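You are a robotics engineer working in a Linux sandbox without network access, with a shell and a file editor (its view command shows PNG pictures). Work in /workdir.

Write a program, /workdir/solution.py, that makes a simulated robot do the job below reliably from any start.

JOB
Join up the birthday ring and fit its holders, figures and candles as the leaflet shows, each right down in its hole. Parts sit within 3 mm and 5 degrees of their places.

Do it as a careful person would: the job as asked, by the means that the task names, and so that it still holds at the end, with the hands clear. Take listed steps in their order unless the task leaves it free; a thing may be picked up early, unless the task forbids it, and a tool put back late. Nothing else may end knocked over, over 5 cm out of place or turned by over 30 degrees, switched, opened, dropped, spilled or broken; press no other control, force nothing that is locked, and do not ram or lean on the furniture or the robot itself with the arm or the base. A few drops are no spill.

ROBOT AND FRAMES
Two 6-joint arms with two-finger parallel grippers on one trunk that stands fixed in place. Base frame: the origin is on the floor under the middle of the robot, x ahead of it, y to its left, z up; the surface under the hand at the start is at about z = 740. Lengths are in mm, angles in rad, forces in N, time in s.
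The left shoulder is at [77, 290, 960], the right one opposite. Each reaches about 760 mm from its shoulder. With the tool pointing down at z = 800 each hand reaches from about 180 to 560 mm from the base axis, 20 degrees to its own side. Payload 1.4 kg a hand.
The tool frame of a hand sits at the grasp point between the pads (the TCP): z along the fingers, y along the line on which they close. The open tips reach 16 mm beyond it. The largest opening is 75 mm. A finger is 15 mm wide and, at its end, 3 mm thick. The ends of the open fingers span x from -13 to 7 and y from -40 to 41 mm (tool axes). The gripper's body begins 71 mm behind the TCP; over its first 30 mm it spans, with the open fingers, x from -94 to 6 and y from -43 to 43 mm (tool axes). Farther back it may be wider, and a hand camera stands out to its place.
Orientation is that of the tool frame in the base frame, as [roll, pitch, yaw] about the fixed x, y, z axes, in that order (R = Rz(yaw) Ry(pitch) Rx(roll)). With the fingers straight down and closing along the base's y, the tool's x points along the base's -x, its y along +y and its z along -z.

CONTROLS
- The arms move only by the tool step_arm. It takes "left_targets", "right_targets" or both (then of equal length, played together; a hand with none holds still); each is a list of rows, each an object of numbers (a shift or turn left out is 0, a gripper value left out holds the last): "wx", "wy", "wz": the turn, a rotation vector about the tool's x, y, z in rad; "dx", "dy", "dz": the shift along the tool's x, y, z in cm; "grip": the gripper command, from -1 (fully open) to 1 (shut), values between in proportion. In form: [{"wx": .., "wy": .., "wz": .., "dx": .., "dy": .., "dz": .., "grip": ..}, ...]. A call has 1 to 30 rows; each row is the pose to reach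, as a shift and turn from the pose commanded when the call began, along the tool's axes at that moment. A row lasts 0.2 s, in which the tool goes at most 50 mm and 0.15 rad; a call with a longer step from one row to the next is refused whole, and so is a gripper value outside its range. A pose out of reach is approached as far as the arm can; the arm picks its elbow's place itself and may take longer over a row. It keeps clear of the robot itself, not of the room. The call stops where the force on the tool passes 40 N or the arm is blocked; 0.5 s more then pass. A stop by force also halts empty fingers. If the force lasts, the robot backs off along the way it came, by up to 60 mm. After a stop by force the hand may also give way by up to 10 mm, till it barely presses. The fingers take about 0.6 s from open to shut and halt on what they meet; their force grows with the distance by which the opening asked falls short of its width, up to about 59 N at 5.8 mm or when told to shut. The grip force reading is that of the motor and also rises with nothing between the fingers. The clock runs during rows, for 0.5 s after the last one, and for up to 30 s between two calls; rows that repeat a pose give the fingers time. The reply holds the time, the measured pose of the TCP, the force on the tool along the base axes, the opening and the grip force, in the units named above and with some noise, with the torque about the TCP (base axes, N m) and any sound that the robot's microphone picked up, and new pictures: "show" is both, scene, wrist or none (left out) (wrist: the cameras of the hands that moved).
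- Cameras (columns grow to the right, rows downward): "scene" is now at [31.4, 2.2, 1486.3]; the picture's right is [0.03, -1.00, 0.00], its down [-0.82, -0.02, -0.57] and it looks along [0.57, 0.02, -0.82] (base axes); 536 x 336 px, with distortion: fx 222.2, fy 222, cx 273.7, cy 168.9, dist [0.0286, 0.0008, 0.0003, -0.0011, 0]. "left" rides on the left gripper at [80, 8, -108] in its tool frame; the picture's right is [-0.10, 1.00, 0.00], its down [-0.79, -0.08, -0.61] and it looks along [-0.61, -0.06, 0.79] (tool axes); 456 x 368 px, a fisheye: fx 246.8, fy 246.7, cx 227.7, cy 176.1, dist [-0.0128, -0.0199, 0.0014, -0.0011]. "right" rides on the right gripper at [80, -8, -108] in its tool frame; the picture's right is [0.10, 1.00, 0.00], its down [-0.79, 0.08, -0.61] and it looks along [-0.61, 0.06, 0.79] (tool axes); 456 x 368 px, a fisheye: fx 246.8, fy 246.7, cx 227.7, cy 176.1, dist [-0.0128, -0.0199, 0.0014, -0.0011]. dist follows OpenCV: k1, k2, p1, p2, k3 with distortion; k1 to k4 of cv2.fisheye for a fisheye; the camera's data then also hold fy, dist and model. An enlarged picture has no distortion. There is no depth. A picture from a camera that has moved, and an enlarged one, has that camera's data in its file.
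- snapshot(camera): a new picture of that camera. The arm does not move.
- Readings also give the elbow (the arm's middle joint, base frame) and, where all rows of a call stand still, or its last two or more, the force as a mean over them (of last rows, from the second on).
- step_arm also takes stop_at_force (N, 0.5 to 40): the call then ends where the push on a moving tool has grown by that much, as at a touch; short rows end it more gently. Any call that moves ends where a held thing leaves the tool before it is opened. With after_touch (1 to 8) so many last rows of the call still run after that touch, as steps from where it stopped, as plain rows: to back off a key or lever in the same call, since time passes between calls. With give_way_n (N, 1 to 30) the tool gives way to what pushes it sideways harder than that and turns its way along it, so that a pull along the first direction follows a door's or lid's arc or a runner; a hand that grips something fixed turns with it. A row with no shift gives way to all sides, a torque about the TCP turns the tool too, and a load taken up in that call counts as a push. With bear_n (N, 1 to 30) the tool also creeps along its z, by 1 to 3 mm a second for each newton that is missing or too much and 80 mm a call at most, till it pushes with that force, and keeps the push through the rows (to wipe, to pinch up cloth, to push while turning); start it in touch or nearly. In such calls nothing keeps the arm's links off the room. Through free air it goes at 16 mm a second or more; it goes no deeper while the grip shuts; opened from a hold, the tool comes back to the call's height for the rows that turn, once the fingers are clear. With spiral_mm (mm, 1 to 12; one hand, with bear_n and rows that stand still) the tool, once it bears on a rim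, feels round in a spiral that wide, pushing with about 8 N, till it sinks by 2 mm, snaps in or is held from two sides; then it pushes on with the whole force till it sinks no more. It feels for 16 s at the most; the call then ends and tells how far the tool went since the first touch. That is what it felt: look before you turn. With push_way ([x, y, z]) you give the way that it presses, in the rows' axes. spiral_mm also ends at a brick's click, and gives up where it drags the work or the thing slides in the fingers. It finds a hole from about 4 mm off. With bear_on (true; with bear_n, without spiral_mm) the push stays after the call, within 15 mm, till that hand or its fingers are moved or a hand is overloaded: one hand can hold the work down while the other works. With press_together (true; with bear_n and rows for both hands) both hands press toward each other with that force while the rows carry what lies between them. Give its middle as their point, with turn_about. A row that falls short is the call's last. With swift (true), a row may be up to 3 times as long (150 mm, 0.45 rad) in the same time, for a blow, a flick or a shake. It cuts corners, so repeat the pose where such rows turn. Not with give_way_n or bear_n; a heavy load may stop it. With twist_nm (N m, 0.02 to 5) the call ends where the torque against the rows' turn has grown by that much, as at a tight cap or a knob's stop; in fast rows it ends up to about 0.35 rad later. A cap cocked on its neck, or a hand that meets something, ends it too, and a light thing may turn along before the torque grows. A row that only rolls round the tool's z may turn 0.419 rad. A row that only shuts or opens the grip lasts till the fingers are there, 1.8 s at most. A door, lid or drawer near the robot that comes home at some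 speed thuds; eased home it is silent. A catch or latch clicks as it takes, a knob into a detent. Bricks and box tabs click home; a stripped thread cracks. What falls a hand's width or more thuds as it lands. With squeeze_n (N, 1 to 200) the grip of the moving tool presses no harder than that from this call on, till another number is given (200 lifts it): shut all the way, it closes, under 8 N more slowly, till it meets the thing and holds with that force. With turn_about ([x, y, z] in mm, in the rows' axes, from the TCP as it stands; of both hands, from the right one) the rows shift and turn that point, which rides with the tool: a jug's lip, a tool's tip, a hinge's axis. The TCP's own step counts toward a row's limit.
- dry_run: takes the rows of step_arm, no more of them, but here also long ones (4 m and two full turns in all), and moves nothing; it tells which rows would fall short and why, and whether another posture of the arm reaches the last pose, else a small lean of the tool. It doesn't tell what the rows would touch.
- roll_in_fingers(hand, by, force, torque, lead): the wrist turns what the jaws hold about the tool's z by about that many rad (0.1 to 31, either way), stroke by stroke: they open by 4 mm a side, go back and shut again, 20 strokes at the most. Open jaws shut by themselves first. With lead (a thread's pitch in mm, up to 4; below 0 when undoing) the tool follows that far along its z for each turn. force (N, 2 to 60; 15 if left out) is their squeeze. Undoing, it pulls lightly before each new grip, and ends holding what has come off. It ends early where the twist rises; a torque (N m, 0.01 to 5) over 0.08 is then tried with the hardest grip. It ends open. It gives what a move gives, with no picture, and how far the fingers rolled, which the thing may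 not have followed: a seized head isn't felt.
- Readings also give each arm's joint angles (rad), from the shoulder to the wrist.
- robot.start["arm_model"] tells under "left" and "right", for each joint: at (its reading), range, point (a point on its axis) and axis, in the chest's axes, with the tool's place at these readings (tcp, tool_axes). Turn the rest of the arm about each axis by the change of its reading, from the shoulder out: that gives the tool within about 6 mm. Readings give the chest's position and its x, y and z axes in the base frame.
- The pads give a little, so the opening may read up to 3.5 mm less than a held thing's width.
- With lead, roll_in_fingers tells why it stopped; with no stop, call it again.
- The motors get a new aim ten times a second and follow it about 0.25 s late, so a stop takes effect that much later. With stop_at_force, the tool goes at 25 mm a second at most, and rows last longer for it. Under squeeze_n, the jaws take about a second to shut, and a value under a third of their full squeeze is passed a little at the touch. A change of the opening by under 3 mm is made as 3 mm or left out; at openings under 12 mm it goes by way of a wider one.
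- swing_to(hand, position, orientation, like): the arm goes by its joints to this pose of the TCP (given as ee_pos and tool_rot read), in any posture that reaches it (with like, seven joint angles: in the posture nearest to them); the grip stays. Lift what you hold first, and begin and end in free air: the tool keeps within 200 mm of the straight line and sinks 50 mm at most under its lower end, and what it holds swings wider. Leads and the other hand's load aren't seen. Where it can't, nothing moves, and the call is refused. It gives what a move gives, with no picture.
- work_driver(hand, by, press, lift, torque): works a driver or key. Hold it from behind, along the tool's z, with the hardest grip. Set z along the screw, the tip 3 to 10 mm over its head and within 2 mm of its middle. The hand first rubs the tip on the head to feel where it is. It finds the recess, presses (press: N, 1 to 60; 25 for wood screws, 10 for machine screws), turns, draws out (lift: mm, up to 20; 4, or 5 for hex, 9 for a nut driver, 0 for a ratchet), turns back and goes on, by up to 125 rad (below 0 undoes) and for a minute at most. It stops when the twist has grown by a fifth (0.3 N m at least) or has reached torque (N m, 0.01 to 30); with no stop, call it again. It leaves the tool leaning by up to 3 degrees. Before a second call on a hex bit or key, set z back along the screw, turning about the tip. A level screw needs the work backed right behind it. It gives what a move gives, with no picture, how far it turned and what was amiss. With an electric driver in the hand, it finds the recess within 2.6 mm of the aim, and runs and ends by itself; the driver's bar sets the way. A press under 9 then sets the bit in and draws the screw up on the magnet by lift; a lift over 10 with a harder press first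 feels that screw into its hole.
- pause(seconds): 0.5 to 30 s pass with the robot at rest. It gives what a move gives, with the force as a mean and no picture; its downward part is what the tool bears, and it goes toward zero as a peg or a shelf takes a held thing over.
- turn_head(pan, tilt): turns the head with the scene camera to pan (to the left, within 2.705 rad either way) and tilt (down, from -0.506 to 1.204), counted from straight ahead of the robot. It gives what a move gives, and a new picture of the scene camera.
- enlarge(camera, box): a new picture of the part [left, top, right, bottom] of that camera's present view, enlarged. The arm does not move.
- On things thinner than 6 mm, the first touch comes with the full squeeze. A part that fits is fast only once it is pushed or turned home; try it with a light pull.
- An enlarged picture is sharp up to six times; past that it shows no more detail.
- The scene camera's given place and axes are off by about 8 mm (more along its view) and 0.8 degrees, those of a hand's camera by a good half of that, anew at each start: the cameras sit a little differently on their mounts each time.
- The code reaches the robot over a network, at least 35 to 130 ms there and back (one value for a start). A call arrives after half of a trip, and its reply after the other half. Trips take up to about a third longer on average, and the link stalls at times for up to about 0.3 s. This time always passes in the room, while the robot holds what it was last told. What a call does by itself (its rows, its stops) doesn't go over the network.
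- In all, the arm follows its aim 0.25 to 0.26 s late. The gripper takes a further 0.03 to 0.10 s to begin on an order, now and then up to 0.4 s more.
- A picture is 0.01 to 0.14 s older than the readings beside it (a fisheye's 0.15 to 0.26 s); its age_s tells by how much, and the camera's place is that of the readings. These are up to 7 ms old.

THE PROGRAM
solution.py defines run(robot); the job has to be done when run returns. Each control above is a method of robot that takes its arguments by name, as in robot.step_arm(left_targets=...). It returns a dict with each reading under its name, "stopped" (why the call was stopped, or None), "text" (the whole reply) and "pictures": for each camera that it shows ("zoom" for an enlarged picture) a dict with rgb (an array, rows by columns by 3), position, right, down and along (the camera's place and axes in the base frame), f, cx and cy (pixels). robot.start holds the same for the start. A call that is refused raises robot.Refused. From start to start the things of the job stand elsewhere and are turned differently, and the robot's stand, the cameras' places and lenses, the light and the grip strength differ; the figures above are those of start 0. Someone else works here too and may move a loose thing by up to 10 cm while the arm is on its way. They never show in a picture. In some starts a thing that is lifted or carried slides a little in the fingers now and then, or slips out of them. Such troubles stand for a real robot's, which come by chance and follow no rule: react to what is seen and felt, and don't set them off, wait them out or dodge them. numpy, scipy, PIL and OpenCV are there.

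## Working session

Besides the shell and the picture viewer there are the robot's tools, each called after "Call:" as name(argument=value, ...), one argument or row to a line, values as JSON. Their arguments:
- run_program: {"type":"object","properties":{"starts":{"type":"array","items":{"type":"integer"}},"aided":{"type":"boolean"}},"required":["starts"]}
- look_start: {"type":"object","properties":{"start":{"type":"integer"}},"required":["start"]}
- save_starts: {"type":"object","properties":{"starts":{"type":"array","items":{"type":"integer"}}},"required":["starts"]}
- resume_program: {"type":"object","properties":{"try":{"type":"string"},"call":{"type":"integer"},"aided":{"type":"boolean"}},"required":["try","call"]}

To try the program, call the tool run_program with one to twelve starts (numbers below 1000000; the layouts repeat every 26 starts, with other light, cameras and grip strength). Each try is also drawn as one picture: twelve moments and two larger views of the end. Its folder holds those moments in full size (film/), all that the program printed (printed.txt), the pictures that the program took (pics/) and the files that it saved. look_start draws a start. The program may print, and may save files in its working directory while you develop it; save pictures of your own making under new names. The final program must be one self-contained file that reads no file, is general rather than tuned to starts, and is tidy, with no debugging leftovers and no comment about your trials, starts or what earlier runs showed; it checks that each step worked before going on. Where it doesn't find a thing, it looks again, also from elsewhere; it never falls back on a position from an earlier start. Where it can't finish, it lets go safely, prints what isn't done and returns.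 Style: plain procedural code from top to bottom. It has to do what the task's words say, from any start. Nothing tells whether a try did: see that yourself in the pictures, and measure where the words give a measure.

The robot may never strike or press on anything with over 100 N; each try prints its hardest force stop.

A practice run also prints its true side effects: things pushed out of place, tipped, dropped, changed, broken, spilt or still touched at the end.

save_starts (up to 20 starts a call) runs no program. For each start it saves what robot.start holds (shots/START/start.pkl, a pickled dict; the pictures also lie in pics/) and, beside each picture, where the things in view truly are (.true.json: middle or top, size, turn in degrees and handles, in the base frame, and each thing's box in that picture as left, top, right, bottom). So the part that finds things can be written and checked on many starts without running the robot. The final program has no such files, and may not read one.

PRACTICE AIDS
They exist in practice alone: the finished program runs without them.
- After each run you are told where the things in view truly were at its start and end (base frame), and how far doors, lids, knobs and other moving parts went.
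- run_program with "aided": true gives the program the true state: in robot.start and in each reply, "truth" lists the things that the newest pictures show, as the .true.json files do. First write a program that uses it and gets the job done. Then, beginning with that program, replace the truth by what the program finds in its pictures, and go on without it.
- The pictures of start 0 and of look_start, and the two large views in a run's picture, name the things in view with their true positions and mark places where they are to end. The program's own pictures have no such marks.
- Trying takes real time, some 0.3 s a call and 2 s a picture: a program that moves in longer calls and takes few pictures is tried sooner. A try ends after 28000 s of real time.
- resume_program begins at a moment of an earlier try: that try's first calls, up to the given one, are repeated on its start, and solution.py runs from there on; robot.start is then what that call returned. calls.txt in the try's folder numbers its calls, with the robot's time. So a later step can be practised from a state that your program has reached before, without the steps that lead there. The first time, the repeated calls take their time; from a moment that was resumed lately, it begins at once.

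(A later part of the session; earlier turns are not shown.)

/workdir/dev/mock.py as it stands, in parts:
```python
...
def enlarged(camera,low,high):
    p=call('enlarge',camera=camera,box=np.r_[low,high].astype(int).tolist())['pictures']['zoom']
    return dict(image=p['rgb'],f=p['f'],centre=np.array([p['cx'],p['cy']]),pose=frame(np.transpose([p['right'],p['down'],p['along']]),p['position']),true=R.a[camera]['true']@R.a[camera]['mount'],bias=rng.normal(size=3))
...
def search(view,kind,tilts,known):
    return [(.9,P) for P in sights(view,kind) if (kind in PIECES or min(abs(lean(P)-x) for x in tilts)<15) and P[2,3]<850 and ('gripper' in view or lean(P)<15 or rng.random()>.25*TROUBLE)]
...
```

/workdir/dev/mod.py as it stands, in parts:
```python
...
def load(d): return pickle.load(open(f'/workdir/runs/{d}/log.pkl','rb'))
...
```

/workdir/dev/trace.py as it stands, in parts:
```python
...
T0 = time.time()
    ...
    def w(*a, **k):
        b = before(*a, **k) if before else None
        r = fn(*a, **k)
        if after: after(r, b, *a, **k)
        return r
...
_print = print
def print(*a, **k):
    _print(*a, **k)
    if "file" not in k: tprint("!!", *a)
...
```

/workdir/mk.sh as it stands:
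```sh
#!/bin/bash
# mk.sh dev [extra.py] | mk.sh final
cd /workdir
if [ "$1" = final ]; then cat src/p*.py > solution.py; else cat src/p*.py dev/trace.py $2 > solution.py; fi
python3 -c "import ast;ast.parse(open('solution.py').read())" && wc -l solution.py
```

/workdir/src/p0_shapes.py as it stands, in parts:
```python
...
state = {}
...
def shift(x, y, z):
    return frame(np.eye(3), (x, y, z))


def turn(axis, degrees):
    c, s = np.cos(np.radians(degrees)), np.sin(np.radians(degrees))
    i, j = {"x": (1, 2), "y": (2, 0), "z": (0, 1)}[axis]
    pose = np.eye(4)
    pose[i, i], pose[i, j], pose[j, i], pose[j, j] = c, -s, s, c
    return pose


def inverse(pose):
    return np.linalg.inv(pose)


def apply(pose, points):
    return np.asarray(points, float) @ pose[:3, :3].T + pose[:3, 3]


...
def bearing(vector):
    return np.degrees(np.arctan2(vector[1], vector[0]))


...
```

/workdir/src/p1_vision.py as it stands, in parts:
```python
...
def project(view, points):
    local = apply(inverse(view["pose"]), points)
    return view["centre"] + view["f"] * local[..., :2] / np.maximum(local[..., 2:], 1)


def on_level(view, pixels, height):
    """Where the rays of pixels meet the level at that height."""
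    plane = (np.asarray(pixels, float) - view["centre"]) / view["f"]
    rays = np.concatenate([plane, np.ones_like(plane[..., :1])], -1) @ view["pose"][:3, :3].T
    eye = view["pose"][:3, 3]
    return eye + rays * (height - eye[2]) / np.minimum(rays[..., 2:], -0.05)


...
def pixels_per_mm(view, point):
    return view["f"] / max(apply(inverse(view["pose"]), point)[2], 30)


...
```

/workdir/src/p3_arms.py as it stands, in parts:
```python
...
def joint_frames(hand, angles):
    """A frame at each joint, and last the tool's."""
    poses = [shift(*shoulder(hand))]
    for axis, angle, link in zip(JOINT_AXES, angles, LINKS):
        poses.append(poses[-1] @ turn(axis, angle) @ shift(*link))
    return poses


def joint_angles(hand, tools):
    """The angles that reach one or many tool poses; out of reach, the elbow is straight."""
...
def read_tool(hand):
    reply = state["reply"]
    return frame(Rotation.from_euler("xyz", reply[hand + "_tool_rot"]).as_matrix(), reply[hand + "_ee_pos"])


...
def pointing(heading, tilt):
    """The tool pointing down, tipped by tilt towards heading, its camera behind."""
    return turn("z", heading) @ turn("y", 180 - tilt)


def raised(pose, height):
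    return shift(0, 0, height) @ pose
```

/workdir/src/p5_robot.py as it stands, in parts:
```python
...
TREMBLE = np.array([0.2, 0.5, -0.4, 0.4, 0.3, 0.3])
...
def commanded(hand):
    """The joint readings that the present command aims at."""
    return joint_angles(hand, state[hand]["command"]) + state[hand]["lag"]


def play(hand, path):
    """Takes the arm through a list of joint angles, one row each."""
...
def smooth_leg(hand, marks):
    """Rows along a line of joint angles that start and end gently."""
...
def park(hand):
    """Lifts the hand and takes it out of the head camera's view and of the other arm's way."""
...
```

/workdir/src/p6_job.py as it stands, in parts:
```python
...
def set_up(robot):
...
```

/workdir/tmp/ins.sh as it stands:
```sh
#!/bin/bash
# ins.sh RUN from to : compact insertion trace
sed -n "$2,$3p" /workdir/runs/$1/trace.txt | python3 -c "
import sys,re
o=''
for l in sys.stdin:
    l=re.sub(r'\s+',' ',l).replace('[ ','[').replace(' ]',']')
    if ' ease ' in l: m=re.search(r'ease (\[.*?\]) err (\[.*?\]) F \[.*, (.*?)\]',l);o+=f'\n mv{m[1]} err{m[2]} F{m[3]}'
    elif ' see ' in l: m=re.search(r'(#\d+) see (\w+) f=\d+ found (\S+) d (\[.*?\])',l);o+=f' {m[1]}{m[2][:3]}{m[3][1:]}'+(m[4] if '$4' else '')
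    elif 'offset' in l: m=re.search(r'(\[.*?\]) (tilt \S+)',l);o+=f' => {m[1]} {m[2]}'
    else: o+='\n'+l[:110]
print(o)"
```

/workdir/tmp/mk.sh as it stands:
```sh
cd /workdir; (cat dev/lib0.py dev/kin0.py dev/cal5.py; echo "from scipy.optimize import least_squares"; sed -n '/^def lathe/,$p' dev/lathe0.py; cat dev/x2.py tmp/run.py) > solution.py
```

View /workdir/tmp/a.png

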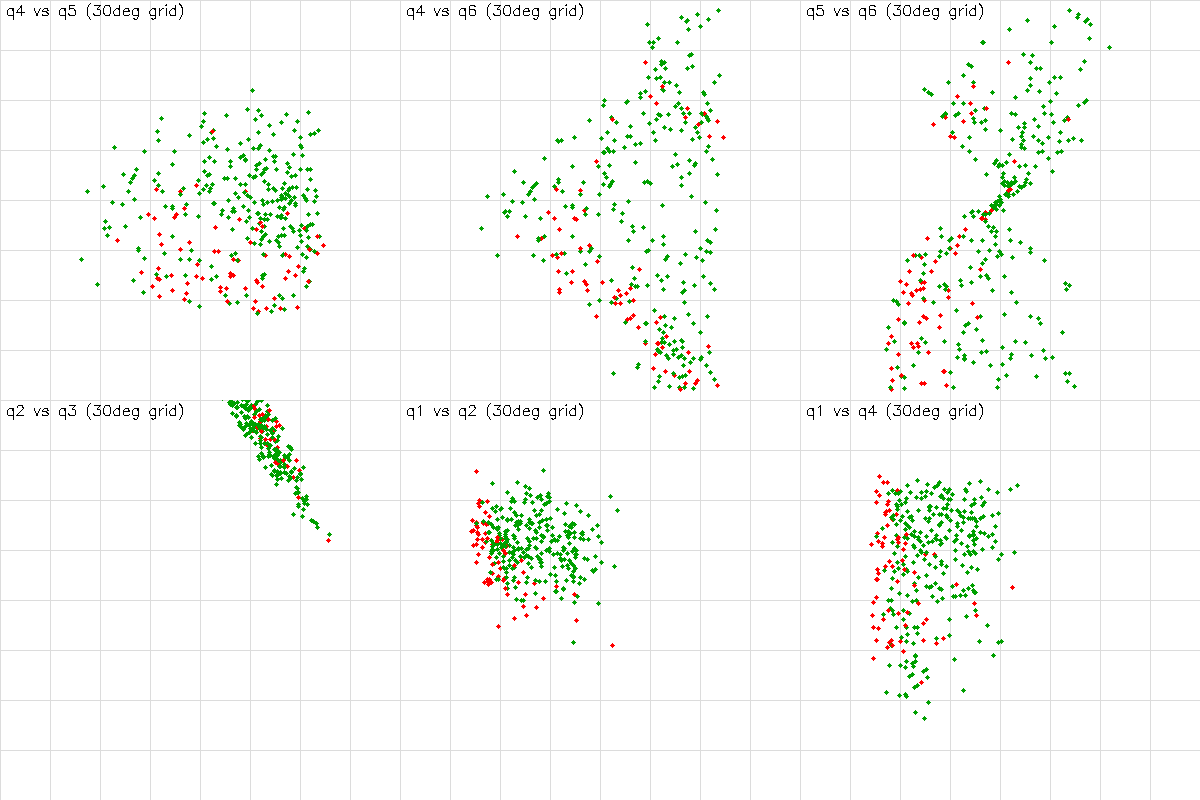

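```bash
cd /workdir && cat > tmp/dry3.py <<'EOF'
exec(open('/workdir/dev/mod.py').read())
import re,collections,itertools
R=pickle.load(open('/workdir/runs/018_start5/dry.pkl','rb'))
bad=np.array(['short' in t for T,q,t in R])
P=[]
for T,q,t in R:
    F=joint_frames('left',q);P.append([F[2][:3,3],F[3][:3,3],F[4][:3,3],apply(T,(87,8,-118)),apply(T,(-44,0,-100)),apply(T,(-94,0,-85))])
P=np.array(P)
names='elbow j4 wrist cam body back'.split()
for i in np.argsort(P[:,2,0])[:110]:
    print('BAD' if bad[i] else '   ',P[i,1].round().astype(int),P[i,2].round().astype(int),P[i,3].round().astype(int),(re.findall(r'short by ([\d.]+)',R[i][2]) or [''])[-1]) if i%2==0 else 0
print()
for i in np.argsort(P[:,2,0])[110:]:
    if bad[i]: print('BAD',P[i,1].round().astype(int),P[i,2].round().astype(int),P[i,3].round().astype(int),re.search(r'short: (row [\d, ]+)',R[i][2])[1],(re.findall(r'short by ([\d.]+)',R[i][2]) or [''])[-1])
EOF
python3 tmp/dry3.py
```

```text
BAD [ 113  205 1019] [133 169 958] [114 174 820] 53.0
BAD [145 -61 978] [144 -58 904] [121 -55 766] 44.0
BAD [136  51 972] [147  15 908] [108  30 775] 37.0
BAD [ 145    6 1034] [156 -32 971] [122 -18 836] 35.0
BAD [ 156   50 1066] [156  49 992] [113  42 859] 11.0
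BAD [ 168   69 1022] [157  94 953] [147  97 814] 58.0
BAD [ 147  -50 1027] [158 -96 970] [125 -71 836] 34.0
BAD [150 -71 949] [ 161 -114  890] [ 153 -105  750] 52.0
BAD [ 146   95 1012] [168  42 965] [161  51 825] 48.0
BAD [ 157  180 1047] [170 164 976] [150 162 837] 35.0
BAD [165 119 979] [186  82 919] [144  93 786] 12.0
BAD [ 188 -123  946] [ 189 -127  872] [ 180 -122  733] 6.0
BAD [168  74 992] [191  26 940] [161  73 812] 58.0
    [ 203    9 1007] [191  33 938] [182  36 798] 
BAD [ 186  -56 1059] [191 -71 986] [143 -70 855] 15.0
    [ 191   50 1075] [ 193   47 1001] [135  29 875] 
BAD [ 165  192 1019] [195 160 959] [135 207 842] 30.0
BAD [ 203 -144  994] [ 197 -128  922] [286 -19 925] 61.0
    [184  43 973] [198  15 906] [182  20 767] 
BAD [ 196   53 1058] [198  49 984] [151  35 853] 17.0
BAD [ 169  126 1002] [199  80 953] [170 121 823] 47.0
    [161 148 986] [199  92 958] [204  99 818] 
BAD [209  62 974] [200  76 901] [282 188 921] 7.0
BAD [ 205   40 1026] [201  47 952] [296 149 945] 31.0
    [ 180   35 1054] [201 -10 999] [161  17 867] 
BAD [ 208  -58 1031] [201 -40 959] [154 -65 830] 40.0
BAD [ 164  218 1009] [204 186 956] [170 235 830] 40.0
BAD [180 176 973] [204 150 908] [165 144 774] 20.0
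    [169 167 999] [205 125 950] [198 132 810] 
    [ 162  195 1007] [206 150 969] [197 174 832] 
BAD [ 199   84 1040] [208  70 968] [151  58 840] 31.0
    [172 160 985] [213 108 950] [207 128 811] 
    [200 -25 970] [214 -57 904] [205 -50 765] 
BAD [223  54 992] [216  65 919] [285 187 920] 3.0
    [170 188 947] [216 141 912] [212 150 773] 
    [195  46 999] [218   3 943] [187  63 821] 
    [ 218  -40 1092] [ 219  -43 1018] [139 -65 905] 
BAD [ 223 -120  997] [ 220 -113  923] [303  -3 898] 58.0
    [ 187  145 1016] [225  98 973] [207 109 835] 
    [ 201  132 1067] [ 226  102 1004] [190 180 893] 
    [ 212   79 1071] [ 228   55 1002] [147 110 903] 
    [246  86 968] [229 106 898] [271 236 929] 
    [ 236 -113 1055] [ 232 -105  982] [ 191 -118  848] 
BAD [ 239 -104 1003] [235 -95 930] [ 164 -134  816] 53.0
    [ 249  -31 1008] [235  -7 940] [271 127 960] 
    [ 221  125 1098] [ 236  109 1027] [144 105 922] 
    [ 219  -44 1027] [236 -81 965] [202 -72 829] 
    [ 228  -31 1037] [236 -46 965] [208 -47 828] 
    [253 -72 949] [237 -40 885] [260  94 919] 
    [257  -2 981] [237  28 916] [279 153 963] 
    [254  80 977] [239  96 907] [312 197 971] 
    [255 -52 998] [240 -25 931] [310  84 983] 
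    [ 223  -42 1055] [240 -78 993] [192 -10 880] 

BAD [ 246 -151 1020] [ 240 -137  947] [ 173 -184  834] row 5  31.0
BAD [ 232  216 1007] [242 212 934] [151 152 846] row 5  27.0
BAD [ 197  266 1039] [243 254 983] [177 269 860] row 5  6.0
BAD [ 220  257 1007] [243 250 937] [168 324 846] row 5  25.0
BAD [ 250   17 1008] [244  25 934] [181 -27 821] row 5  41.0
BAD [232 -15 993] [244 -37 923] [168 -27 807] row 5  61.0
BAD [ 234   85 1013] [248  68 942] [169  59 827] row 5  40.0
BAD [ 253  -56 1011] [256 -61 937] [142 -73 857] row 5  16.0
BAD [ 254  -15 1010] [263 -29 938] [158   8 854] row 5  20.0
```

```bash
cd /workdir && cat > tmp/dry4.py <<'EOF'
exec(open('/workdir/dev/mod.py').read())
import re,collections,itertools
R=pickle.load(open('/workdir/runs/018_start5/dry.pkl','rb'))
bad=np.array(['short' in t for T,q,t in R]);T=np.array([r[0] for r in R])
def pt(p): return T[:,:3,:3]@np.array(p,float)+T[:,:3,3]
cam,back,wrist=pt((87,0,-118)),pt((-94,0,-85)),pt((-44,0,-166))
best=[]
for a in range(150,215,5):
  for b in range(120,230,5):
    for c in range(150,230,5):
      for zt in (880,900,920,2000):
        ok=((cam[:,0]>a)|(cam[:,2]>zt)&(cam[:,0]>a-50))&(back[:,0]>b)&(wrist[:,0]>c)
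        if not (ok&bad).any(): best.append(((~ok&~bad).sum(),a,b,c,zt))
print(sorted(best)[:8]);print([b for b in sorted(best) if b[4]==2000][:5])
i=np.nonzero(bad&(cam[:,0]>185))[0]
for k in i: print(cam[k].round(),back[k].round(),wrist[k].round())
EOF
python3 tmp/dry4.py
```

```text
[(np.int64(13), 190, 220, 150, 880), (np.int64(13), 190, 220, 155, 880), (np.int64(13), 190, 220, 160, 880), (np.int64(13), 190, 220, 165, 880), (np.int64(13), 190, 220, 170, 880), (np.int64(13), 190, 220, 175, 880), (np.int64(13), 190, 220, 180, 880), (np.int64(13), 190, 220, 185, 880)]
[(np.int64(27), 190, 220, 150, 2000), (np.int64(27), 190, 220, 155, 2000), (np.int64(27), 190, 220, 160, 2000), (np.int64(27), 190, 220, 165, 2000), (np.int64(27), 190, 220, 170, 2000)]
[307. 258. 899.] [210. 103. 882.] [240. 152. 958.]
[260.  94. 958.] [208.  18. 798.] [192.  -6. 888.]
[279. -15. 925.] [ 187. -142.  828.] [ 197. -128.  922.]
[265. 148. 966.] [208.  45. 825.] [201.  33. 919.]
[297.   1. 898.] [ 200. -142.  834.] [ 220. -113.  923.]
[290. 154. 945.] [186.  29. 860.] [201.  47. 952.]
[273.  27. 987.] [199. -95. 871.] [202. -91. 966.]
[186. -32. 821.] [306.  86. 895.] [245.  25. 934.]
[247.  16. 940.] [194. -87. 797.] [ 187. -100.  891.]
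[253. 140. 995.] [218.  36. 848.] [212.  18. 942.]
[278. 190. 920.] [208.  49. 825.] [216.  65. 919.]
[275. 192. 921.] [197.  72. 806.] [200.  77. 901.]
```

```bash
cd /workdir && tmp/ins.sh 017_start11 801 815 1; tmp/ins.sh 017_start11 888 903 1; tmp/ins.sh 017_start11 943 980 1;  tmp/ins.sh 017_start11 1060 1100 1
```

```text
1239.3 PICK #668 candle left [533. 42. 748.] tilt 25 cost 1.3 [real 3970 cpu 226] 
1247.6 travel to [534. 42. 858.] err [0.1 -0.2 0.7]  #672can.94[0. 0.3 9.3 0.5 0.4 0.]
 mv[0.8 0.6 -50.] err[0.8 -0.5 1.8] F-0.2 #674can.93[0.2 0.6 -1.6 -1.6 0.4 0.1]
 mv[-1.7 0.6 -1.7] err[-1.7 1.1 -2.6] F0.3 #676can.92[-0.1 -0.2 -0.5 0.6 -0. 0.4]
 mv[2.1 -1. 3.] err[1.5 -0.1 0.3] F0.0 #678can.94[0.1 0.3 -1.5 -0.5 -0.1 -0.1]
 mv[-1.6 -0.1 -0.5] err[-0.8 0.4 -1.] F-0.1 #680can.92[-0. -0.1 -0.5 0.1 -0.2 0.1]
 mv[-0.3 -1.3 23.1] err[-1.5 -0.8 -0.2] F-0.2
1266.5 picked 10.9 
1266.5 PLACE #682 candle [476. 279. 769.] tilt 23 [real 4023 cpu 227] 
1272.9 travel to [477. 279. 857.] err [0.9 -0.1 -0.3] 

1343.5 PICK #721 candle left [533. -38. 748.] tilt 34 cost 2.4 [real 4335 cpu 239] 
1351.2 travel to [533. -39. 858.] err [-1.2 -0.6 1.3]  #724can.96[-0.4 0.1 7.8 -0.7 0.1 0.8]
 mv[0.7 1.1 -50.] err[0.2 1. -1.7] F-0.3 #726can.94[0.9 0.7 14.5 -0.5 -0.3 0.1]
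 mv[0.1 -2.2 1.8] err[0.2 -0.2 -1.4] F0.8 #728can.93[-0.1 -0.1 -1.6 -0.7 0.8 0.6]
 mv[-1.1 1. 2.] err[-2. 0.9 -4.3] F-0.6 #730can.95[-0.1 -0.1 -0.7 1.4 -0.4 -0.7]
 mv[3.4 -1.1 3.6] err[0.9 -0.8 3.] F0.1 #732can.94[-0.1 0. -3.4 -0.9 0.1 -0.1]
 mv[-1.8 0.9 -3.1] err[0.5 -0.2 0.7] F0.5
 mv[-0.8 -0.1 23.4] err[-1.1 0.2 -2.1] F-1.2
1372.6 picked 10.9 
1372.6 PLACE #735 candle [358. 280. 770.] tilt 34 [real 4392 cpu 239] 
1379.7 travel to [359. 280. 859.] err [0.3 0.3 -0.1] 

1414.6 PICK #757 candle right [533. -78. 748.] tilt 35 cost 2.7 [real 4532 cpu 243] 
1424.6 travel to [533. -78. 858.] err [-0.7 -0.7 -0.8]  #761can.98[-0.5 0.7 -13. -3.2 -2.1 -3.4]
 mv[-1.7 -0.9 -52.1] err[-0.1 0.4 0.7] F-0.2 #763can.94[-0.3 2.3 0. -1.8 0.9 0.]
 mv[0.8 0.9 -0.8] err[-0. 1.1 -0.3] F-0.2 #765can.93[-0.1 0.4 -2. -0.7 -0.3 0.1]
 mv[-0.2 -1.2 24.3] err[0.2 -0.7 -1.1] F-0.5
1438.1 picked 11.2 
1438.1 PLACE #767 candle [447. 126. 770.] tilt 34 [real 4579 cpu 244] 
1444.1 travel to [447. 128. 858.] err [-0.2 -0. -0.1]  #770blu.79[-0.1 0.4 -1. 3.4 -1.6 -0.5] #770hol.83[-0.4 -0.4 0. 0.8 -0.2 -0.5] #770can.93[4.1 -3.8 -0. 0.6 2.1 1.1] => [-2.2 3.6 30.] tilt 5.9
 mv[6.6 0.9 -15.3] err[0.1 1.1 3.1] F0.6 #772blu.89[0. 0. 1. -0.2 2.1 0.2] #772hol.81[-0.2 0. 0. -1.1 -0.2 -0.3] #772can.91[0.5 -0.3 0. -0.1 -0.2 0.1] => [0.1 -1.6 17.8] tilt 1.1
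 mv[0.6 2.3 -3.5] err[-1.4 0.3 -1.5] F-0.7 #774blu.86[-0. 0. 0. -0.1 0.3 -0.6] #774hol.85[-0.3 0.1 0. -0.3 0. -0.1] #774can.94[-0.3 0.2 0. 0. 0. 0.1] => [-1.2 -0.6 13.9] tilt 0.2
 mv[1. 0.1 0.7] err[0.4 -0.1 2.7] F0.4 #776blu.87[-0. 0. 0.1 0. 0.1 0.7] #776hol.82[0.1 -0.1 0. -0.1 0.1 -0.1] #776can.90[0.4 -0.2 -0. -0.1 0. 0.] => [0.6 -0.1 16.8] tilt 0.7
 mv[-0.3 0.5 -11.1] err[0.8 -0.2 0.6] F-0.1 #778blu.86[-0.1 0. -0.1 0.1 -0.6 -0.3] #778hol.82[0.1 -0.1 -0. 0.9 0.3 0.] #778can.85[2.8 -1.9 0.3 1.5 2.2 0.4] => [1.8 1.9 7.1] tilt 3.5
1458.6 !! Taking stock again: the candle can't be brought there as it is held 
1468.0 SURVEY 20 missing ['candle'] can(224,-456,983/13) can(532,-118,748/0) can(532,-158,748/0) [real 4699 cp
1468.0 PLACE #794 candle [387. 126. 769.] tilt 26 [real 4699 cpu 254] 

1564.3 PICK #840 candle right [532. -158. 748.] tilt 34 cost 2.3 [real 5082 cpu 263] 
1571.8 travel to [533. -158. 858.] err [-3.2 -0.5 -0.2]  #843can.97[0.1 -0.8 -0.4 -3.3 -1.4 -2.5]
 mv[-0.9 -1. -51.7] err[-1.4 -0.6 -0.3] F0.7 #845can.98[-1.7 5.5 2.4 -1.8 -0.4 -1.9]
 mv[5.5 2. -1.9] err[-1.1 -0.2 -0.4] F-0.2 #847can.93[-0.1 -0. 0.3 -0.9 0.3 0.3]
 mv[-0.1 1.2 24.4] err[-1. -0.3 -2.] F-0.7
1585.0 picked 11.2 
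1585.0 PLACE #849 candle [330. 227. 770.] tilt 35 [real 5122 cpu 264] 
1593.2 travel to [331. 226. 858.] err [-0.8 0.3 1.5]  #852pin.86[0.2 0.4 0.2 -0.6 -0.2 2.8] #852hol.83[-0.1 0.3 0. 0.1 0.5 -0.5] #852can.85[7.3 -3.1 0.1 2.2 3.7 0.8] => [2.3 3.8 27.3] tilt 8.4
1593.2 !! Taking stock again: the candle can't be brought there as it is held 
1602.9 SURVEY 20 missing ['candle'] can(227,-459,984/14) [real 5188 cpu 271] 
1602.9 PLACE #868 candle [343. 29. 748.] tilt 27 [real 5188 cpu 271] 
1619.6 travel to [346. 32. 823.] err [-0.2 -0. -0.6]  #871can.92[-0.9 0.2 1.6 0.3 -0.1 -1.1]
 mv[-0.3 -0.8 -9.2] err[-0.1 -1. -0.4] F-0.3
 mv[0. 0. -5.6] err[0.1 0.7 2.3] F1.7
 mv[-0.1 -0.7 -5.3] err[1.6 0.8 5.1] F1.6
 mv[0.4 -0.4 49.6] err[0.1 -0.3 -1.5] F-1.3 #878can.97[0.2 0.1 0. -0.4 -0.9 0.7]
1634.1 placed; done: False off [106.07 -21.59] lean 0.7 
1641.7 PICK #881 candle left [345. 28. 750.] tilt 9 cost 0.5 [real 5313 cpu 272] 
1651.1 travel to [345. 28. 860.] err [0. 1. -0.7]  #884can.99[-1. 0.3 7.2 -0.8 2.4 0.5]
 mv[-0.5 2.5 -48.6] err[-1.6 -0.2 -1.] F-0.4 #886can.92[-0.1 -0.1 3.6 -0.3 -0.2 0.7]
 mv[1.1 0.1 1.7] err[0.3 -0.4 -0.4] F-0.3 #888can.69[2. 1.9 -2.7 2.3 -2.3 -5.4]
 mv[4. -4. -5.] err[-0.4 -0. 0.6] F0.0 #890can.67[2.1 2.2 -2.5 2.1 -2.3 -6.6]
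 mv[4.6 -4.5 -7.4] err[0.1 -0.2 0.8] F0.5 #892can.68[-1.4 -1.5 1. -0.1 -0.5 -1.4]
 mv[-1.7 1.2 -2.] err[-0.5 -0.1 -0.3] F-0.3
1672.6 !! Taking stock again: the fingers did not close well on the candle 
1682.5 SURVEY 20 missing ['candle'] can(391,128,769/3) can(288,12,748/6) [real 5399 cpu 282] 
1682.5 PICK #911 candle left [391. 128. 769.] tilt 6 cost 0.1 [real 5400 cpu 283] 
```

```bash
cd /workdir && cat tmp/vw.py; python3 tmp/vw.py 017_start11 4 0.8 843 845 847 852 770 778 886 888
```

```text
# vw.py RUN ncols scale n1 n2 ... : hand views (by call number) with fits drawn
exec(open('/workdir/dev/mod.py').read())
def views(run): 
    V=pickle.load(open(f'/workdir/runs/{run}/trace.pkl','rb'))[1]
    for v in V: v['image']=cv2.imdecode(v['jpg'],1).astype(np.float32)
    return V
if __name__=='__main__':
    V=views(sys.argv[1]);ims=[];want=[]
    for a in sys.argv[4:]: want+=list(range(int(a.split('-')[0]),int(a.split('-')[-1])+1))
    for v in V:
        if v['n'] not in want: continue
        if v['tag']=='head': im=drawv(v,v['things'])
        else:
            im=np.ascontiguousarray(np.clip(v['image'],0,255).astype(np.uint8)[...,::-1])
            for f in v['fits']:
                w=dict(v,pose=f['cam'],gripper=f['gripper']);P=outline(w,f['kind'],f['pose'],f['others'],5)[0]
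                for u in project(w,apply(f['pose'],P)): cv2.circle(im,tuple((u*16).astype(int)),10,(0,255,0) if f['found']>.55 else (0,0,255),-1,cv2.LINE_AA,4)
        cv2.putText(im,f"#{v['n']} "+' '.join('%s %.2f'%(f['kind'][:3],f['found']) for f in v.get('fits',[])[:4]),(3,14),0,.45,(255,255,255),1);ims.append(im)
    tile(ims,int(sys.argv[2]),sc=float(sys.argv[3]))
```

View /workdir/tmp/a.png

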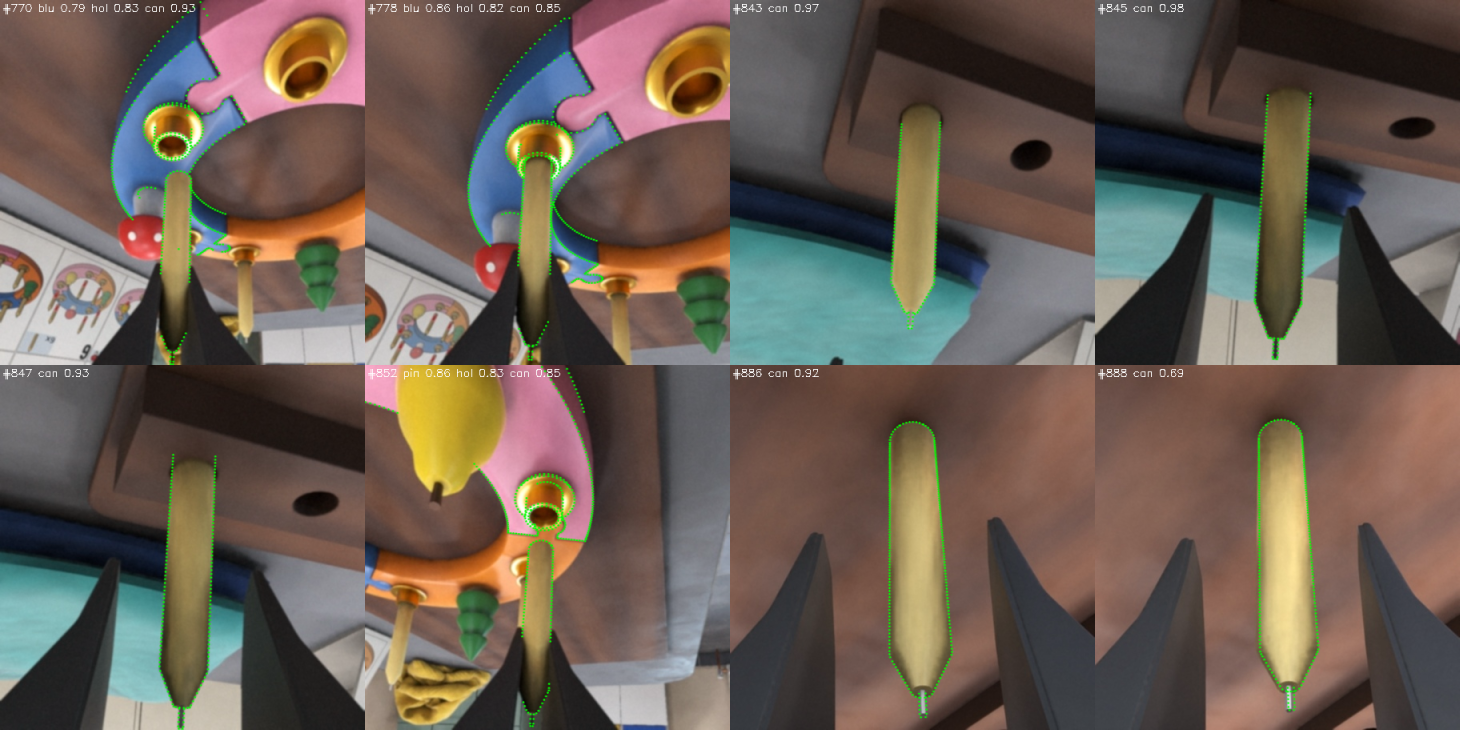

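```bash
cd /workdir && cat > tmp/es.py <<'EOF'
import re,sys,numpy as np,collections
np.set_printoptions(precision=2,suppress=True)
for run in sys.argv[1:]:
    S=collections.defaultdict(list);pos=None;hand='left'
    for l in open(f'/workdir/runs/{run}/trace.txt'):
        l=re.sub(r'\s+',' ',l)
        m=re.search(r'PICK #\d+ \w+ (\w+)',l)
        if m: hand=m[1]
        m=re.search(r'travel to \[(.*?)\]',l)
        if m: pos=np.array(m[1].split(),float)
        m=re.search(r'ease \[(.*?)\] err \[(.*?)\]',l)
        if m:
            mv,e=(np.array(x.split(),float) for x in m.groups())
            if -4<mv[2]<0 or -30<mv[2]<=-4 and 0: pass
            if -12<mv[2]<-4: continue
            r=pos[:2]-(60,300 if hand=='left' else -300);d=np.linalg.norm(r);r/=d
            S[hand,'far' if d>520 else 'mid' if d>400 else 'near'].append([e[:2]@r,e[0]*-r[1]+e[1]*r[0],e[2]])
    print(run,' | '.join(f'{k[0][0]} {k[1]} n{len(v)} {np.sqrt(np.median(np.square(v),0)/.455)}' for k,v in sorted(S.items())))
EOF
python3 tmp/es.py 017_start5 017_start14 017_start11 017_start9
```

```text
017_start5 l far n9 [0.41 0.88 2.08] | l mid n25 [0.7  0.47 1.19] | l near n39 [0.95 0.48 0.59]
017_start14 l far n10 [1.15 0.68 2.33] | l mid n48 [0.79 0.37 0.67] | l near n102 [0.95 0.46 0.74] | r far n40 [0.5  0.65 0.74] | r mid n8 [1.12 0.59 0.97] | r near n2 [0.55 0.84 0.52]
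017_start11 l far n28 [0.98 0.39 1.56] | l mid n52 [0.58 0.55 0.82] | l near n89 [0.58 0.41 0.44] | r far n17 [0.55 0.64 1.48] | r mid n13 [0.49 0.36 1.48]
017_start9 l far n20 [1.35 0.85 1.85] | l mid n30 [0.45 0.73 0.97] | l near n78 [0.73 0.5  0.67] | r far n26 [0.89 0.44 1.41] | r mid n11 [0.9  0.4  1.33] | r near n4 [1.03 0.74 0.44]
```

```bash
cd /workdir && cat > dev/x_trem.py <<'EOF'

def alt(s): return np.asarray(s) * (-1) ** np.arange(len(s))
F0 = TREMBLE
SCHEMES = {"A": np.outer(alt(np.linspace(1.7, 0.4, 10)), F0),
           "B": np.outer(alt(np.linspace(2.6, 0.4, 16)), F0),
           "C": np.outer(alt(np.linspace(1.7, 0.4, 20)), F0),
           "D": np.outer(alt(np.linspace(3.5, 0.5, 24)), F0),
           "E": np.outer(alt(np.linspace(1.7, 0.2, 16)), (0.2, 1.0, -0.8, 0.4, 0.3, 0.3)),
           "F": np.outer(np.repeat(alt(np.linspace(1.3, 0.2, 8)), 2), F0)}
def run(robot):
    set_up(robot)
    park("right")
    hand = "left"
    rng = np.random.default_rng(int(state["reply"]["left_ee_pos"][0] * 10))
    res = []
    for name, (x, y, tilt) in {"near": (380, 200, 10), "mid": (480, 110, 25), "far": (530, -40, 34)}.items():
        T = shift(x, y, 870 if name != "near" else 830) @ pointing(bearing((x - 60, y - 300)), tilt)
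        play(hand, smooth_leg(hand, np.linspace(commanded(hand), joint_angles(hand, raised(T, 50)), 10)))
        play(hand, smooth_leg(hand, np.linspace(commanded(hand), joint_angles(hand, T), 10)))
        for i in range(6):
            for s, rows in SCHEMES.items():
                q = joint_angles(hand, shift(*rng.normal(size=3) * (1.5, 1.5, 3)) @ T)
                play(hand, list(q + rows) + [q])
                rec = dict(pose=name, scheme=s, q=q, read=joint_angles(hand, read_tool(hand)), tool=read_tool(hand))
                if name == "near":
                    v = enlarged(hand, (150, 90), (300, 240))
                    rec.update(jpg=cv2.imencode(".jpg", np.clip(v["image"], 0, 255).astype(np.uint8), [1, 96])[1], f=v["f"], centre=v["centre"], cam=v["pose"], mount=state[hand]["mount"])
                res.append(rec)
    pickle.dump(res, open("trem.pkl", "wb"))
    _print(state["reply"]["t"], time.time() - T0)
EOF
./mk.sh dev dev/x_trem.py
```

```text
1927 solution.py
```

Call:
run_program(
  starts=[5,9,11,14],
)

```text
start 5: the program ran to its end; ended at 481 s after 154 calls; force stops 0; side effects: none; picture: runs/019_start5/film.png
truly, at the start (base frame, mm): blue ring piece middle [430.0, 205.0, 758.0], turned -90.0 degrees; orange ring piece middle [504.0, 549.0, 758.0], turned 14.0 degrees; pink ring piece middle [270.0, 541.0, 758.0], turned 68.0 degrees; candle holder middle [335.0, 15.0, 760.0], turned -90.0 degrees; birthday candle middle [485.0, 40.0, 792.0], turned -90.0 degrees; candle holder middle [335.0, -60.0, 760.0], turned -90.0 degrees; birthday candle middle [485.0, 0.0, 792.0], turned -90.0 degrees; candle holder middle [335.0, -135.0, 760.0], turned -90.0 degrees; birthday candle middle [485.0, -40.0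, 792.0], turned -90.0 degrees; candle holder middle [267.0, 15.0, 760.0], turned -90.0 degrees; birthday candle middle [485.0, -80.0, 792.0], turned -90.0 degrees; candle holder middle [267.0, -60.0, 760.0], turned -90.0 degrees; birthday candle middle [485.0, -120.0, 792.0], turned -90.0 degrees; candle holder middle [267.0, -135.0, 760.0], turned -90.0 degrees; birthday candle middle [485.0, -160.0, 792.0], turned -90.0 degrees; toadstool figure middle [410.0, -60.0, 777.0], turned -90.0 degrees
truly, at the end (base frame, mm): blue ring piece middle [430.0, 205.0, 758.0], turned -90.0 degrees; orange ring piece middle [504.0, 549.0, 758.0], turned 14.0 degrees; pink ring piece middle [270.0, 541.0, 758.0], turned 68.0 degrees; candle holder middle [335.0, 15.0, 760.0], turned -90.0 degrees; birthday candle middle [485.0, 40.0, 792.0], turned -90.0 degrees; candle holder middle [335.0, -60.0, 760.0], turned -90.0 degrees; birthday candle middle [485.0, 0.0, 792.0], turned -90.0 degrees; candle holder middle [335.0, -135.0, 760.0], turned -90.0 degrees; birthday candle middle [485.0, -40.0, 792.0], turned -90.0 degrees; candle holder middle [267.0, 15.0, 760.0], turned -90.0 degrees; birthday candle middle [485.0, -80.0, 792.0], turned -90.0 degrees; candle holder middle [267.0, -60.0, 760.0], turned -90.0 degrees; birthday candle middle [485.0, -120.0, 792.0], turned -90.0 degrees; candle holder middle [267.0, -135.0, 760.0], turned -90.0 degrees; birthday candle middle [485.0, -160.0, 792.0], turned -90.0 degrees; toadstool figure middle [410.0, -60.0, 777.0], turned -90.0 degrees
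481.0 701.1077404022217

start 9: the program ran to its end; ended at 476 s after 154 calls; force stops 0; side effects: none; picture: runs/019_start9/film.png
truly, at the start (base frame, mm): blue ring piece middle [480.0, 205.0, 758.0], turned -90.0 degrees; orange ring piece middle [592.0, 453.0, 759.0], turned -91.0 degrees; pink ring piece middle [358.0, 539.0, 758.0], turned 131.0 degrees; candle holder middle [385.0, 15.0, 760.0], turned -90.0 degrees; birthday candle middle [535.0, 40.0, 792.0], turned -90.0 degrees; candle holder middle [364.0, -68.0, 760.0], turned 153.0 degrees; birthday candle middle [535.0, 0.0, 792.0], turned -90.0 degrees; candle holder middle [368.0, -143.0, 760.0], turned -120.0 degrees; birthday candle middle [535.0, -40.0, 792.0], turned -90.0 degrees; candle holder middle [317.0, 15.0, 760.0], turned -90.0 degrees; birthday candle middle [535.0, -80.0, 792.0], turned -90.0 degrees; candle holder middle [306.0, -66.0, 760.0], turned 136.0 degrees; birthday candle middle [535.0, -120.0, 792.0], turned -90.0 degrees; candle holder middle [370.0, -204.0, 752.0], turned -2.0 degrees; birthday candle middle [535.0, -160.0, 792.0], turned -90.0 degrees; toadstool figure middle [460.0, -60.0, 777.0], turned -90.0 degrees
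truly, at the end (base frame, mm): blue ring piece middle [480.0, 205.0, 758.0], turned -90.0 degrees; orange ring piece middle [592.0, 453.0, 759.0], turned -91.0 degrees; pink ring piece middle [358.0, 539.0, 758.0], turned 131.0 degrees; candle holder middle [385.0, 15.0, 760.0], turned -90.0 degrees; birthday candle middle [535.0, 40.0, 792.0], turned -90.0 degrees; candle holder middle [364.0, -68.0, 760.0], turned 153.0 degrees; birthday candle middle [535.0, 0.0, 792.0], turned -90.0 degrees; candle holder middle [368.0, -143.0, 760.0], turned -120.0 degrees; birthday candle middle [535.0, -40.0, 792.0], turned -90.0 degrees; candle holder middle [317.0, 15.0, 760.0], turned -90.0 degrees; birthday candle middle [535.0, -80.0, 792.0], turned -90.0 degrees; candle holder middle [306.0, -66.0, 760.0], turned 136.0 degrees; birthday candle middle [535.0, -120.0, 792.0], turned -90.0 degrees; candle holder middle [370.0, -204.0, 752.0], turned -2.0 degrees; birthday candle middle [535.0, -160.0, 792.0], turned -90.0 degrees; toadstool figure middle [460.0, -60.0, 777.0], turned -90.0 degrees
476.2 689.7375919818878

start 11: the program ran to its end; ended at 463 s after 154 calls; force stops 0; side effects: none; picture: runs/019_start11/film.png
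truly, at the start (base frame, mm): blue ring piece middle [355.0, 109.0, 758.0], turned -170.0 degrees; orange ring piece middle [563.0, 547.0, 758.0], turned -133.0 degrees; pink ring piece middle [316.0, 551.0, 758.0], turned 137.0 degrees; candle holder middle [400.0, -14.0, 760.0], turned -15.0 degrees; birthday candle middle [535.0, 40.0, 792.0], turned -90.0 degrees; candle holder middle [385.0, -60.0, 760.0], turned -90.0 degrees; birthday candle middle [535.0, 0.0, 792.0], turned -90.0 degrees; candle holder middle [404.0, -133.0, 760.0], turned 175.0 degrees; birthday candle middle [535.0, -40.0, 792.0], turned -90.0 degrees; candle holder middle [345.0, 7.0, 760.0], turned -26.0 degrees; birthday candle middle [535.0, -80.0, 792.0], turned -90.0 degrees; candle holder middle [317.0, -60.0, 760.0], turned -90.0 degrees; birthday candle middle [535.0, -120.0, 792.0], turned -90.0 degrees; candle holder middle [332.0, -166.0, 760.0], turned 161.0 degrees; birthday candle middle [535.0, -160.0, 792.0], turned -90.0 degrees; toadstool figure middle [460.0, -60.0, 777.0], turned -90.0 degrees
truly, at the end (base frame, mm): blue ring piece middle [355.0, 109.0, 758.0], turned -170.0 degrees; orange ring piece middle [563.0, 547.0, 758.0], turned -133.0 degrees; pink ring piece middle [316.0, 551.0, 758.0], turned 137.0 degrees; candle holder middle [400.0, -14.0, 760.0], turned -15.0 degrees; birthday candle middle [535.0, 40.0, 792.0], turned -90.0 degrees; candle holder middle [385.0, -60.0, 760.0], turned -90.0 degrees; birthday candle middle [535.0, 0.0, 792.0], turned -90.0 degrees; candle holder middle [404.0, -133.0, 760.0], turned 175.0 degrees; birthday candle middle [535.0, -40.0, 792.0], turned -90.0 degrees; candle holder middle [345.0, 7.0, 760.0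], turned -26.0 degrees; birthday candle middle [535.0, -80.0, 792.0], turned -90.0 degrees; candle holder middle [317.0, -60.0, 760.0], turned -90.0 degrees; birthday candle middle [535.0, -120.0, 792.0], turned -90.0 degrees; candle holder middle [332.0, -166.0, 760.0], turned 161.0 degrees; birthday candle middle [535.0, -160.0, 792.0], turned -90.0 degrees; toadstool figure middle [460.0, -60.0, 777.0], turned -90.0 degrees
463.3 674.5553157329559

start 14: the program ran to its end; ended at 470 s after 154 calls; force stops 0; side effects: none; picture: runs/019_start14/film.png
truly, at the start (base frame, mm): blue ring piece middle [480.0, 205.0, 758.0], turned -90.0 degrees; orange ring piece middle [541.0, 559.0, 758.0], turned 53.0 degrees; pink ring piece middle [343.0, 507.0, 758.0], turned -60.0 degrees; candle holder middle [385.0, 15.0, 760.0], turned -90.0 degrees; birthday candle middle [535.0, 40.0, 792.0], turned -90.0 degrees; candle holder middle [427.0, -50.0, 760.0], turned -86.0 degrees; birthday candle middle [535.0, 0.0, 792.0], turned -90.0 degrees; candle holder middle [340.0, -204.0, 752.0], turned 2.0 degrees; birthday candle middle [535.0, -40.0, 792.0], turned -90.0 degrees; candle holder middle [317.0, 15.0, 760.0], turned -90.0 degrees; birthday candle middle [535.0, -80.0, 792.0], turned -90.0 degrees; candle holder middle [317.0, -60.0, 760.0], turned -90.0 degrees; birthday candle middle [535.0, -120.0, 792.0], turned -90.0 degrees; candle holder middle [317.0, -135.0, 760.0], turned -90.0 degrees; birthday candle middle [535.0, -160.0, 792.0], turned -90.0 degrees; toadstool figure middle [491.0, -104.0, 777.0], turned 78.0 degrees
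truly, at the end (base frame, mm): blue ring piece middle [480.0, 205.0, 758.0], turned -90.0 degrees; orange ring piece middle [541.0, 559.0, 758.0], turned 53.0 degrees; pink ring piece middle [343.0, 507.0, 758.0], turned -60.0 degrees; candle holder middle [385.0, 15.0, 760.0], turned -90.0 degrees; birthday candle middle [535.0, 40.0, 792.0], turned -90.0 degrees; candle holder middle [427.0, -50.0, 760.0], turned -86.0 degrees; birthday candle middle [535.0, 0.0, 792.0], turned -90.0 degrees; candle holder middle [340.0, -204.0, 752.0], turned 2.0 degrees; birthday candle middle [535.0, -40.0, 792.0], turned -90.0 degrees; candle holder middle [317.0, 15.0, 760.0], turned -90.0 degrees; birthday candle middle [535.0, -80.0, 792.0], turned -90.0 degrees; candle holder middle [317.0, -60.0, 760.0], turned -90.0 degrees; birthday candle middle [535.0, -120.0, 792.0], turned -90.0 degrees; candle holder middle [317.0, -135.0, 760.0], turned -90.0 degrees; birthday candle middle [535.0, -160.0, 792.0], turned -90.0 degrees; toadstool figure middle [491.0, -104.0, 777.0], turned 78.0 degrees
469.6 679.9578101634979
```

```bash
cd /workdir && cat > tmp/tr.py <<'EOF'
exec(open('/workdir/dev/mod.py').read())
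import collections
run=sys.argv[1]
S=collections.defaultdict(list);J=collections.defaultdict(list);U=collections.defaultdict(list);M=collections.defaultdict(list)
for d in sorted(glob.glob(f'/workdir/runs/{run}_start*')):
    R=pickle.load(open(d+'/trem.pkl','rb'));G=collections.defaultdict(list)
    for r in R:
        e=joint_frames('left',r['read'])[-1][:3,3]-joint_frames('left',r['q'])[-1][:3,3];e=turn('z',r['q'][0])[:3,:3].T@e
        G[r['pose'],r['scheme']].append(np.r_[e,r['read']-r['q']])
    for k,v in G.items(): v=np.array(v);S[k]+=list((v-v.mean(0))*np.sqrt(len(v)/(len(v)-1)));M[k].append(v.mean(0))
    N=[r for r in R if 'jpg' in r];ims=[cv2.imdecode(r['jpg'],1).astype(np.float32).sum(2) for r in N];res=[]
    for r,im in zip(N,ims):
        cam=r['tool']@r['mount'];v0=dict(pose=N[0]['tool']@r['mount']@inverse(inverse(N[0]['cam'])@N[0]['tool']@r['mount']),f=r['f'],centre=r['centre'])
        Rz=inverse(N[0]['tool']@r['mount'])@N[0]['cam'];Rz[:3,3]=0
        v0=dict(pose=N[0]['tool']@r['mount']@Rz,f=r['f'],centre=r['centre']);v=dict(v0,pose=cam@Rz)
        P=on_level(v0,np.array([228.,150]),760);pred=project(v,P)-project(v0,P)
        a,b=[cv2.GaussianBlur(x,(0,0),1.5)[20:280,60:400] for x in (ims[0],im)];w=np.eye(2,3,dtype=np.float32);w[:,2]=pred
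        try: cc,w=cv2.findTransformECC(a,b,w,cv2.MOTION_AFFINE,(3,60,1e-5))
        except: res.append([np.nan]*2);continue
        c=np.array([168,130,1.]);res.append((w@c-c[:2]-pred)/pixels_per_mm(v,P))
    res=np.array(res);res-=np.nanmean(res,0);print(d[-8:],res[:,0].round(1))
    for r,x in zip(N,res): U[r['scheme']].append(x)
for k in S: print(k,'rad/tan/z',np.sqrt(np.mean(np.square(S[k]),0))[:3],'joints',np.sqrt(np.mean(np.square(S[k]),0))[3:].round(2),'mean z',np.array(M[k])[:,2].round(1))
for k in U: print(k,np.sqrt(np.nanmean(np.square(U[k]),0)))
EOF
python3 tmp/tr.py 019
```

```text
_start11 [-0.8  0.2 -0.1 -1.5 -0.7  0.6 -1.3 -1.4  0.6 -0.4 -1.7  0.5  0.3 -0.1 -0.   0.6  0.1  1.1  0.6 -1.3  0.2  1.3 -1.1 -0.2  0.5  1.1  0.9  1.  -1.4  2.2  0.3 -0.1  0.7
 -1.   0.   0.4]
_start14 [-0.2 -0.1  0.9 -0.2 -0.2 -0.2 -0.  -0.5  0.3  0.9 -0.2 -0.5  0.7 -1.1  0.   0.5 -0.1 -0.6 -0.5 -1.5  1.   0.3 -0.1  0.1 -0.5  0.5  0.9 -0.7  0.3  0.   0.2  0.   0.4
 -0.2  0.1  0.3]
9_start5 [-0.7 -0.1 -0.1 -0.1 -0.8  0.1  0.2 -0.2 -0.7 -0.2  0.5  0.2  0.  -0.7 -0.2  0.6  0.2  0.3 -0.2  0.6 -0.6  0.6  0.1 -0.   0.2  0.1 -0.2  0.7  0.2  0.2  0.6  0.1 -0.8
 -0.2 -0.1  0.1]
9_start9 [-0.7 -0.8 -0.5  0.  -0.2  0.9  0.1 -0.9  0.5  0.3  1.3 -1.1 -0.6 -0.2  0.4 -0.8 -0.2  0.9 -0.   0.1 -0.6  0.1  0.5  0.9  0.3  1.  -1.4 -1.2 -1.5  1.   0.5  1.  -0.2
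  0.8 -0.8  1.1]
('near', 'A') rad/tan/z [0.56 0.55 0.4 ] joints [0.1  0.1  0.12 0.12 0.1  0.12] mean z [-0.5 -0.4 -0.8 -0.4]
('near', 'B') rad/tan/z [0.37 0.48 0.46] joints [0.09 0.09 0.15 0.16 0.09 0.12] mean z [-0.4 -0.3 -0.1 -0.2]
('near', 'C') rad/tan/z [0.48 0.42 0.43] joints [0.07 0.1  0.12 0.14 0.06 0.09] mean z [-0.5 -0.2 -0.  -0.2]
('near', 'D') rad/tan/z [0.41 0.35 0.5 ] joints [0.06 0.12 0.14 0.12 0.08 0.1 ] mean z [-0.6 -0.3  0.  -0.1]
('near', 'E') rad/tan/z [0.42 0.39 0.42] joints [0.06 0.09 0.12 0.11 0.09 0.09] mean z [-0.6 -0.5 -0.4 -0.3]
('near', 'F') rad/tan/z [0.43 0.32 0.52] joints [0.06 0.12 0.16 0.14 0.06 0.12] mean z [-0.4 -0.4  0.1  0. ]
('mid', 'A') rad/tan/z [0.45 0.56 0.63] joints [0.07 0.1  0.14 0.12 0.11 0.09] mean z [ 0.4  0.1 -0.6 -0.8]
('mid', 'B') rad/tan/z [0.57 0.52 0.88] joints [0.07 0.12 0.21 0.19 0.06 0.09] mean z [ 0.1 -0.4 -0.4 -0.5]
('mid', 'C') rad/tan/z [0.51 0.33 0.73] joints [0.04 0.1  0.17 0.14 0.1  0.1 ] mean z [ 0.5  0.2 -0.4 -0.2]
('mid', 'D') rad/tan/z [0.35 0.5  0.44] joints [0.07 0.11 0.19 0.18 0.12 0.08] mean z [ 0.4 -0.1 -0.1  0.5]
('mid', 'E') rad/tan/z [0.42 0.5  0.79] joints [0.08 0.08 0.15 0.14 0.1  0.08] mean z [ 0.  -0.5 -0.3  0.1]
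('mid', 'F') rad/tan/z [0.61 0.49 0.85] joints [0.06 0.1  0.21 0.19 0.08 0.11] mean z [0.1 0.1 0.  0.1]
('far', 'A') rad/tan/z [0.51 0.62 1.31] joints [0.07 0.15 0.34 0.27 0.08 0.08] mean z [ 0.5 -0.4  0.1 -1.8]
('far', 'B') rad/tan/z [0.63 0.78 1.76] joints [0.08 0.17 0.31 0.24 0.09 0.08] mean z [ 0.7  0.9 -0.5 -0.4]
('far', 'C') rad/tan/z [0.48 0.3  1.4 ] joints [0.04 0.13 0.27 0.2  0.08 0.08] mean z [ 0.7 -0.5 -0.1 -0.1]
('far', 'D') rad/tan/z [0.71 0.61 1.77] joints [0.07 0.16 0.35 0.22 0.09 0.06] mean z [-0.6 -0.4 -0.6 -0.1]
('far', 'E') rad/tan/z [0.51 0.83 1.13] joints [0.09 0.13 0.28 0.19 0.09 0.09] mean z [ 0.2 -0.3  0.2 -0.9]
('far', 'F') rad/tan/z [0.62 0.46 1.58] joints [0.05 0.12 0.32 0.25 0.08 0.08] mean z [ 0.6  0.5 -0.9 -0.7]
A [0.51 0.33]
B [0.75 0.34]
C [0.6  0.23]
D [0.71 0.29]
E [0.73 0.3 ]
F [0.76 0.35]
```

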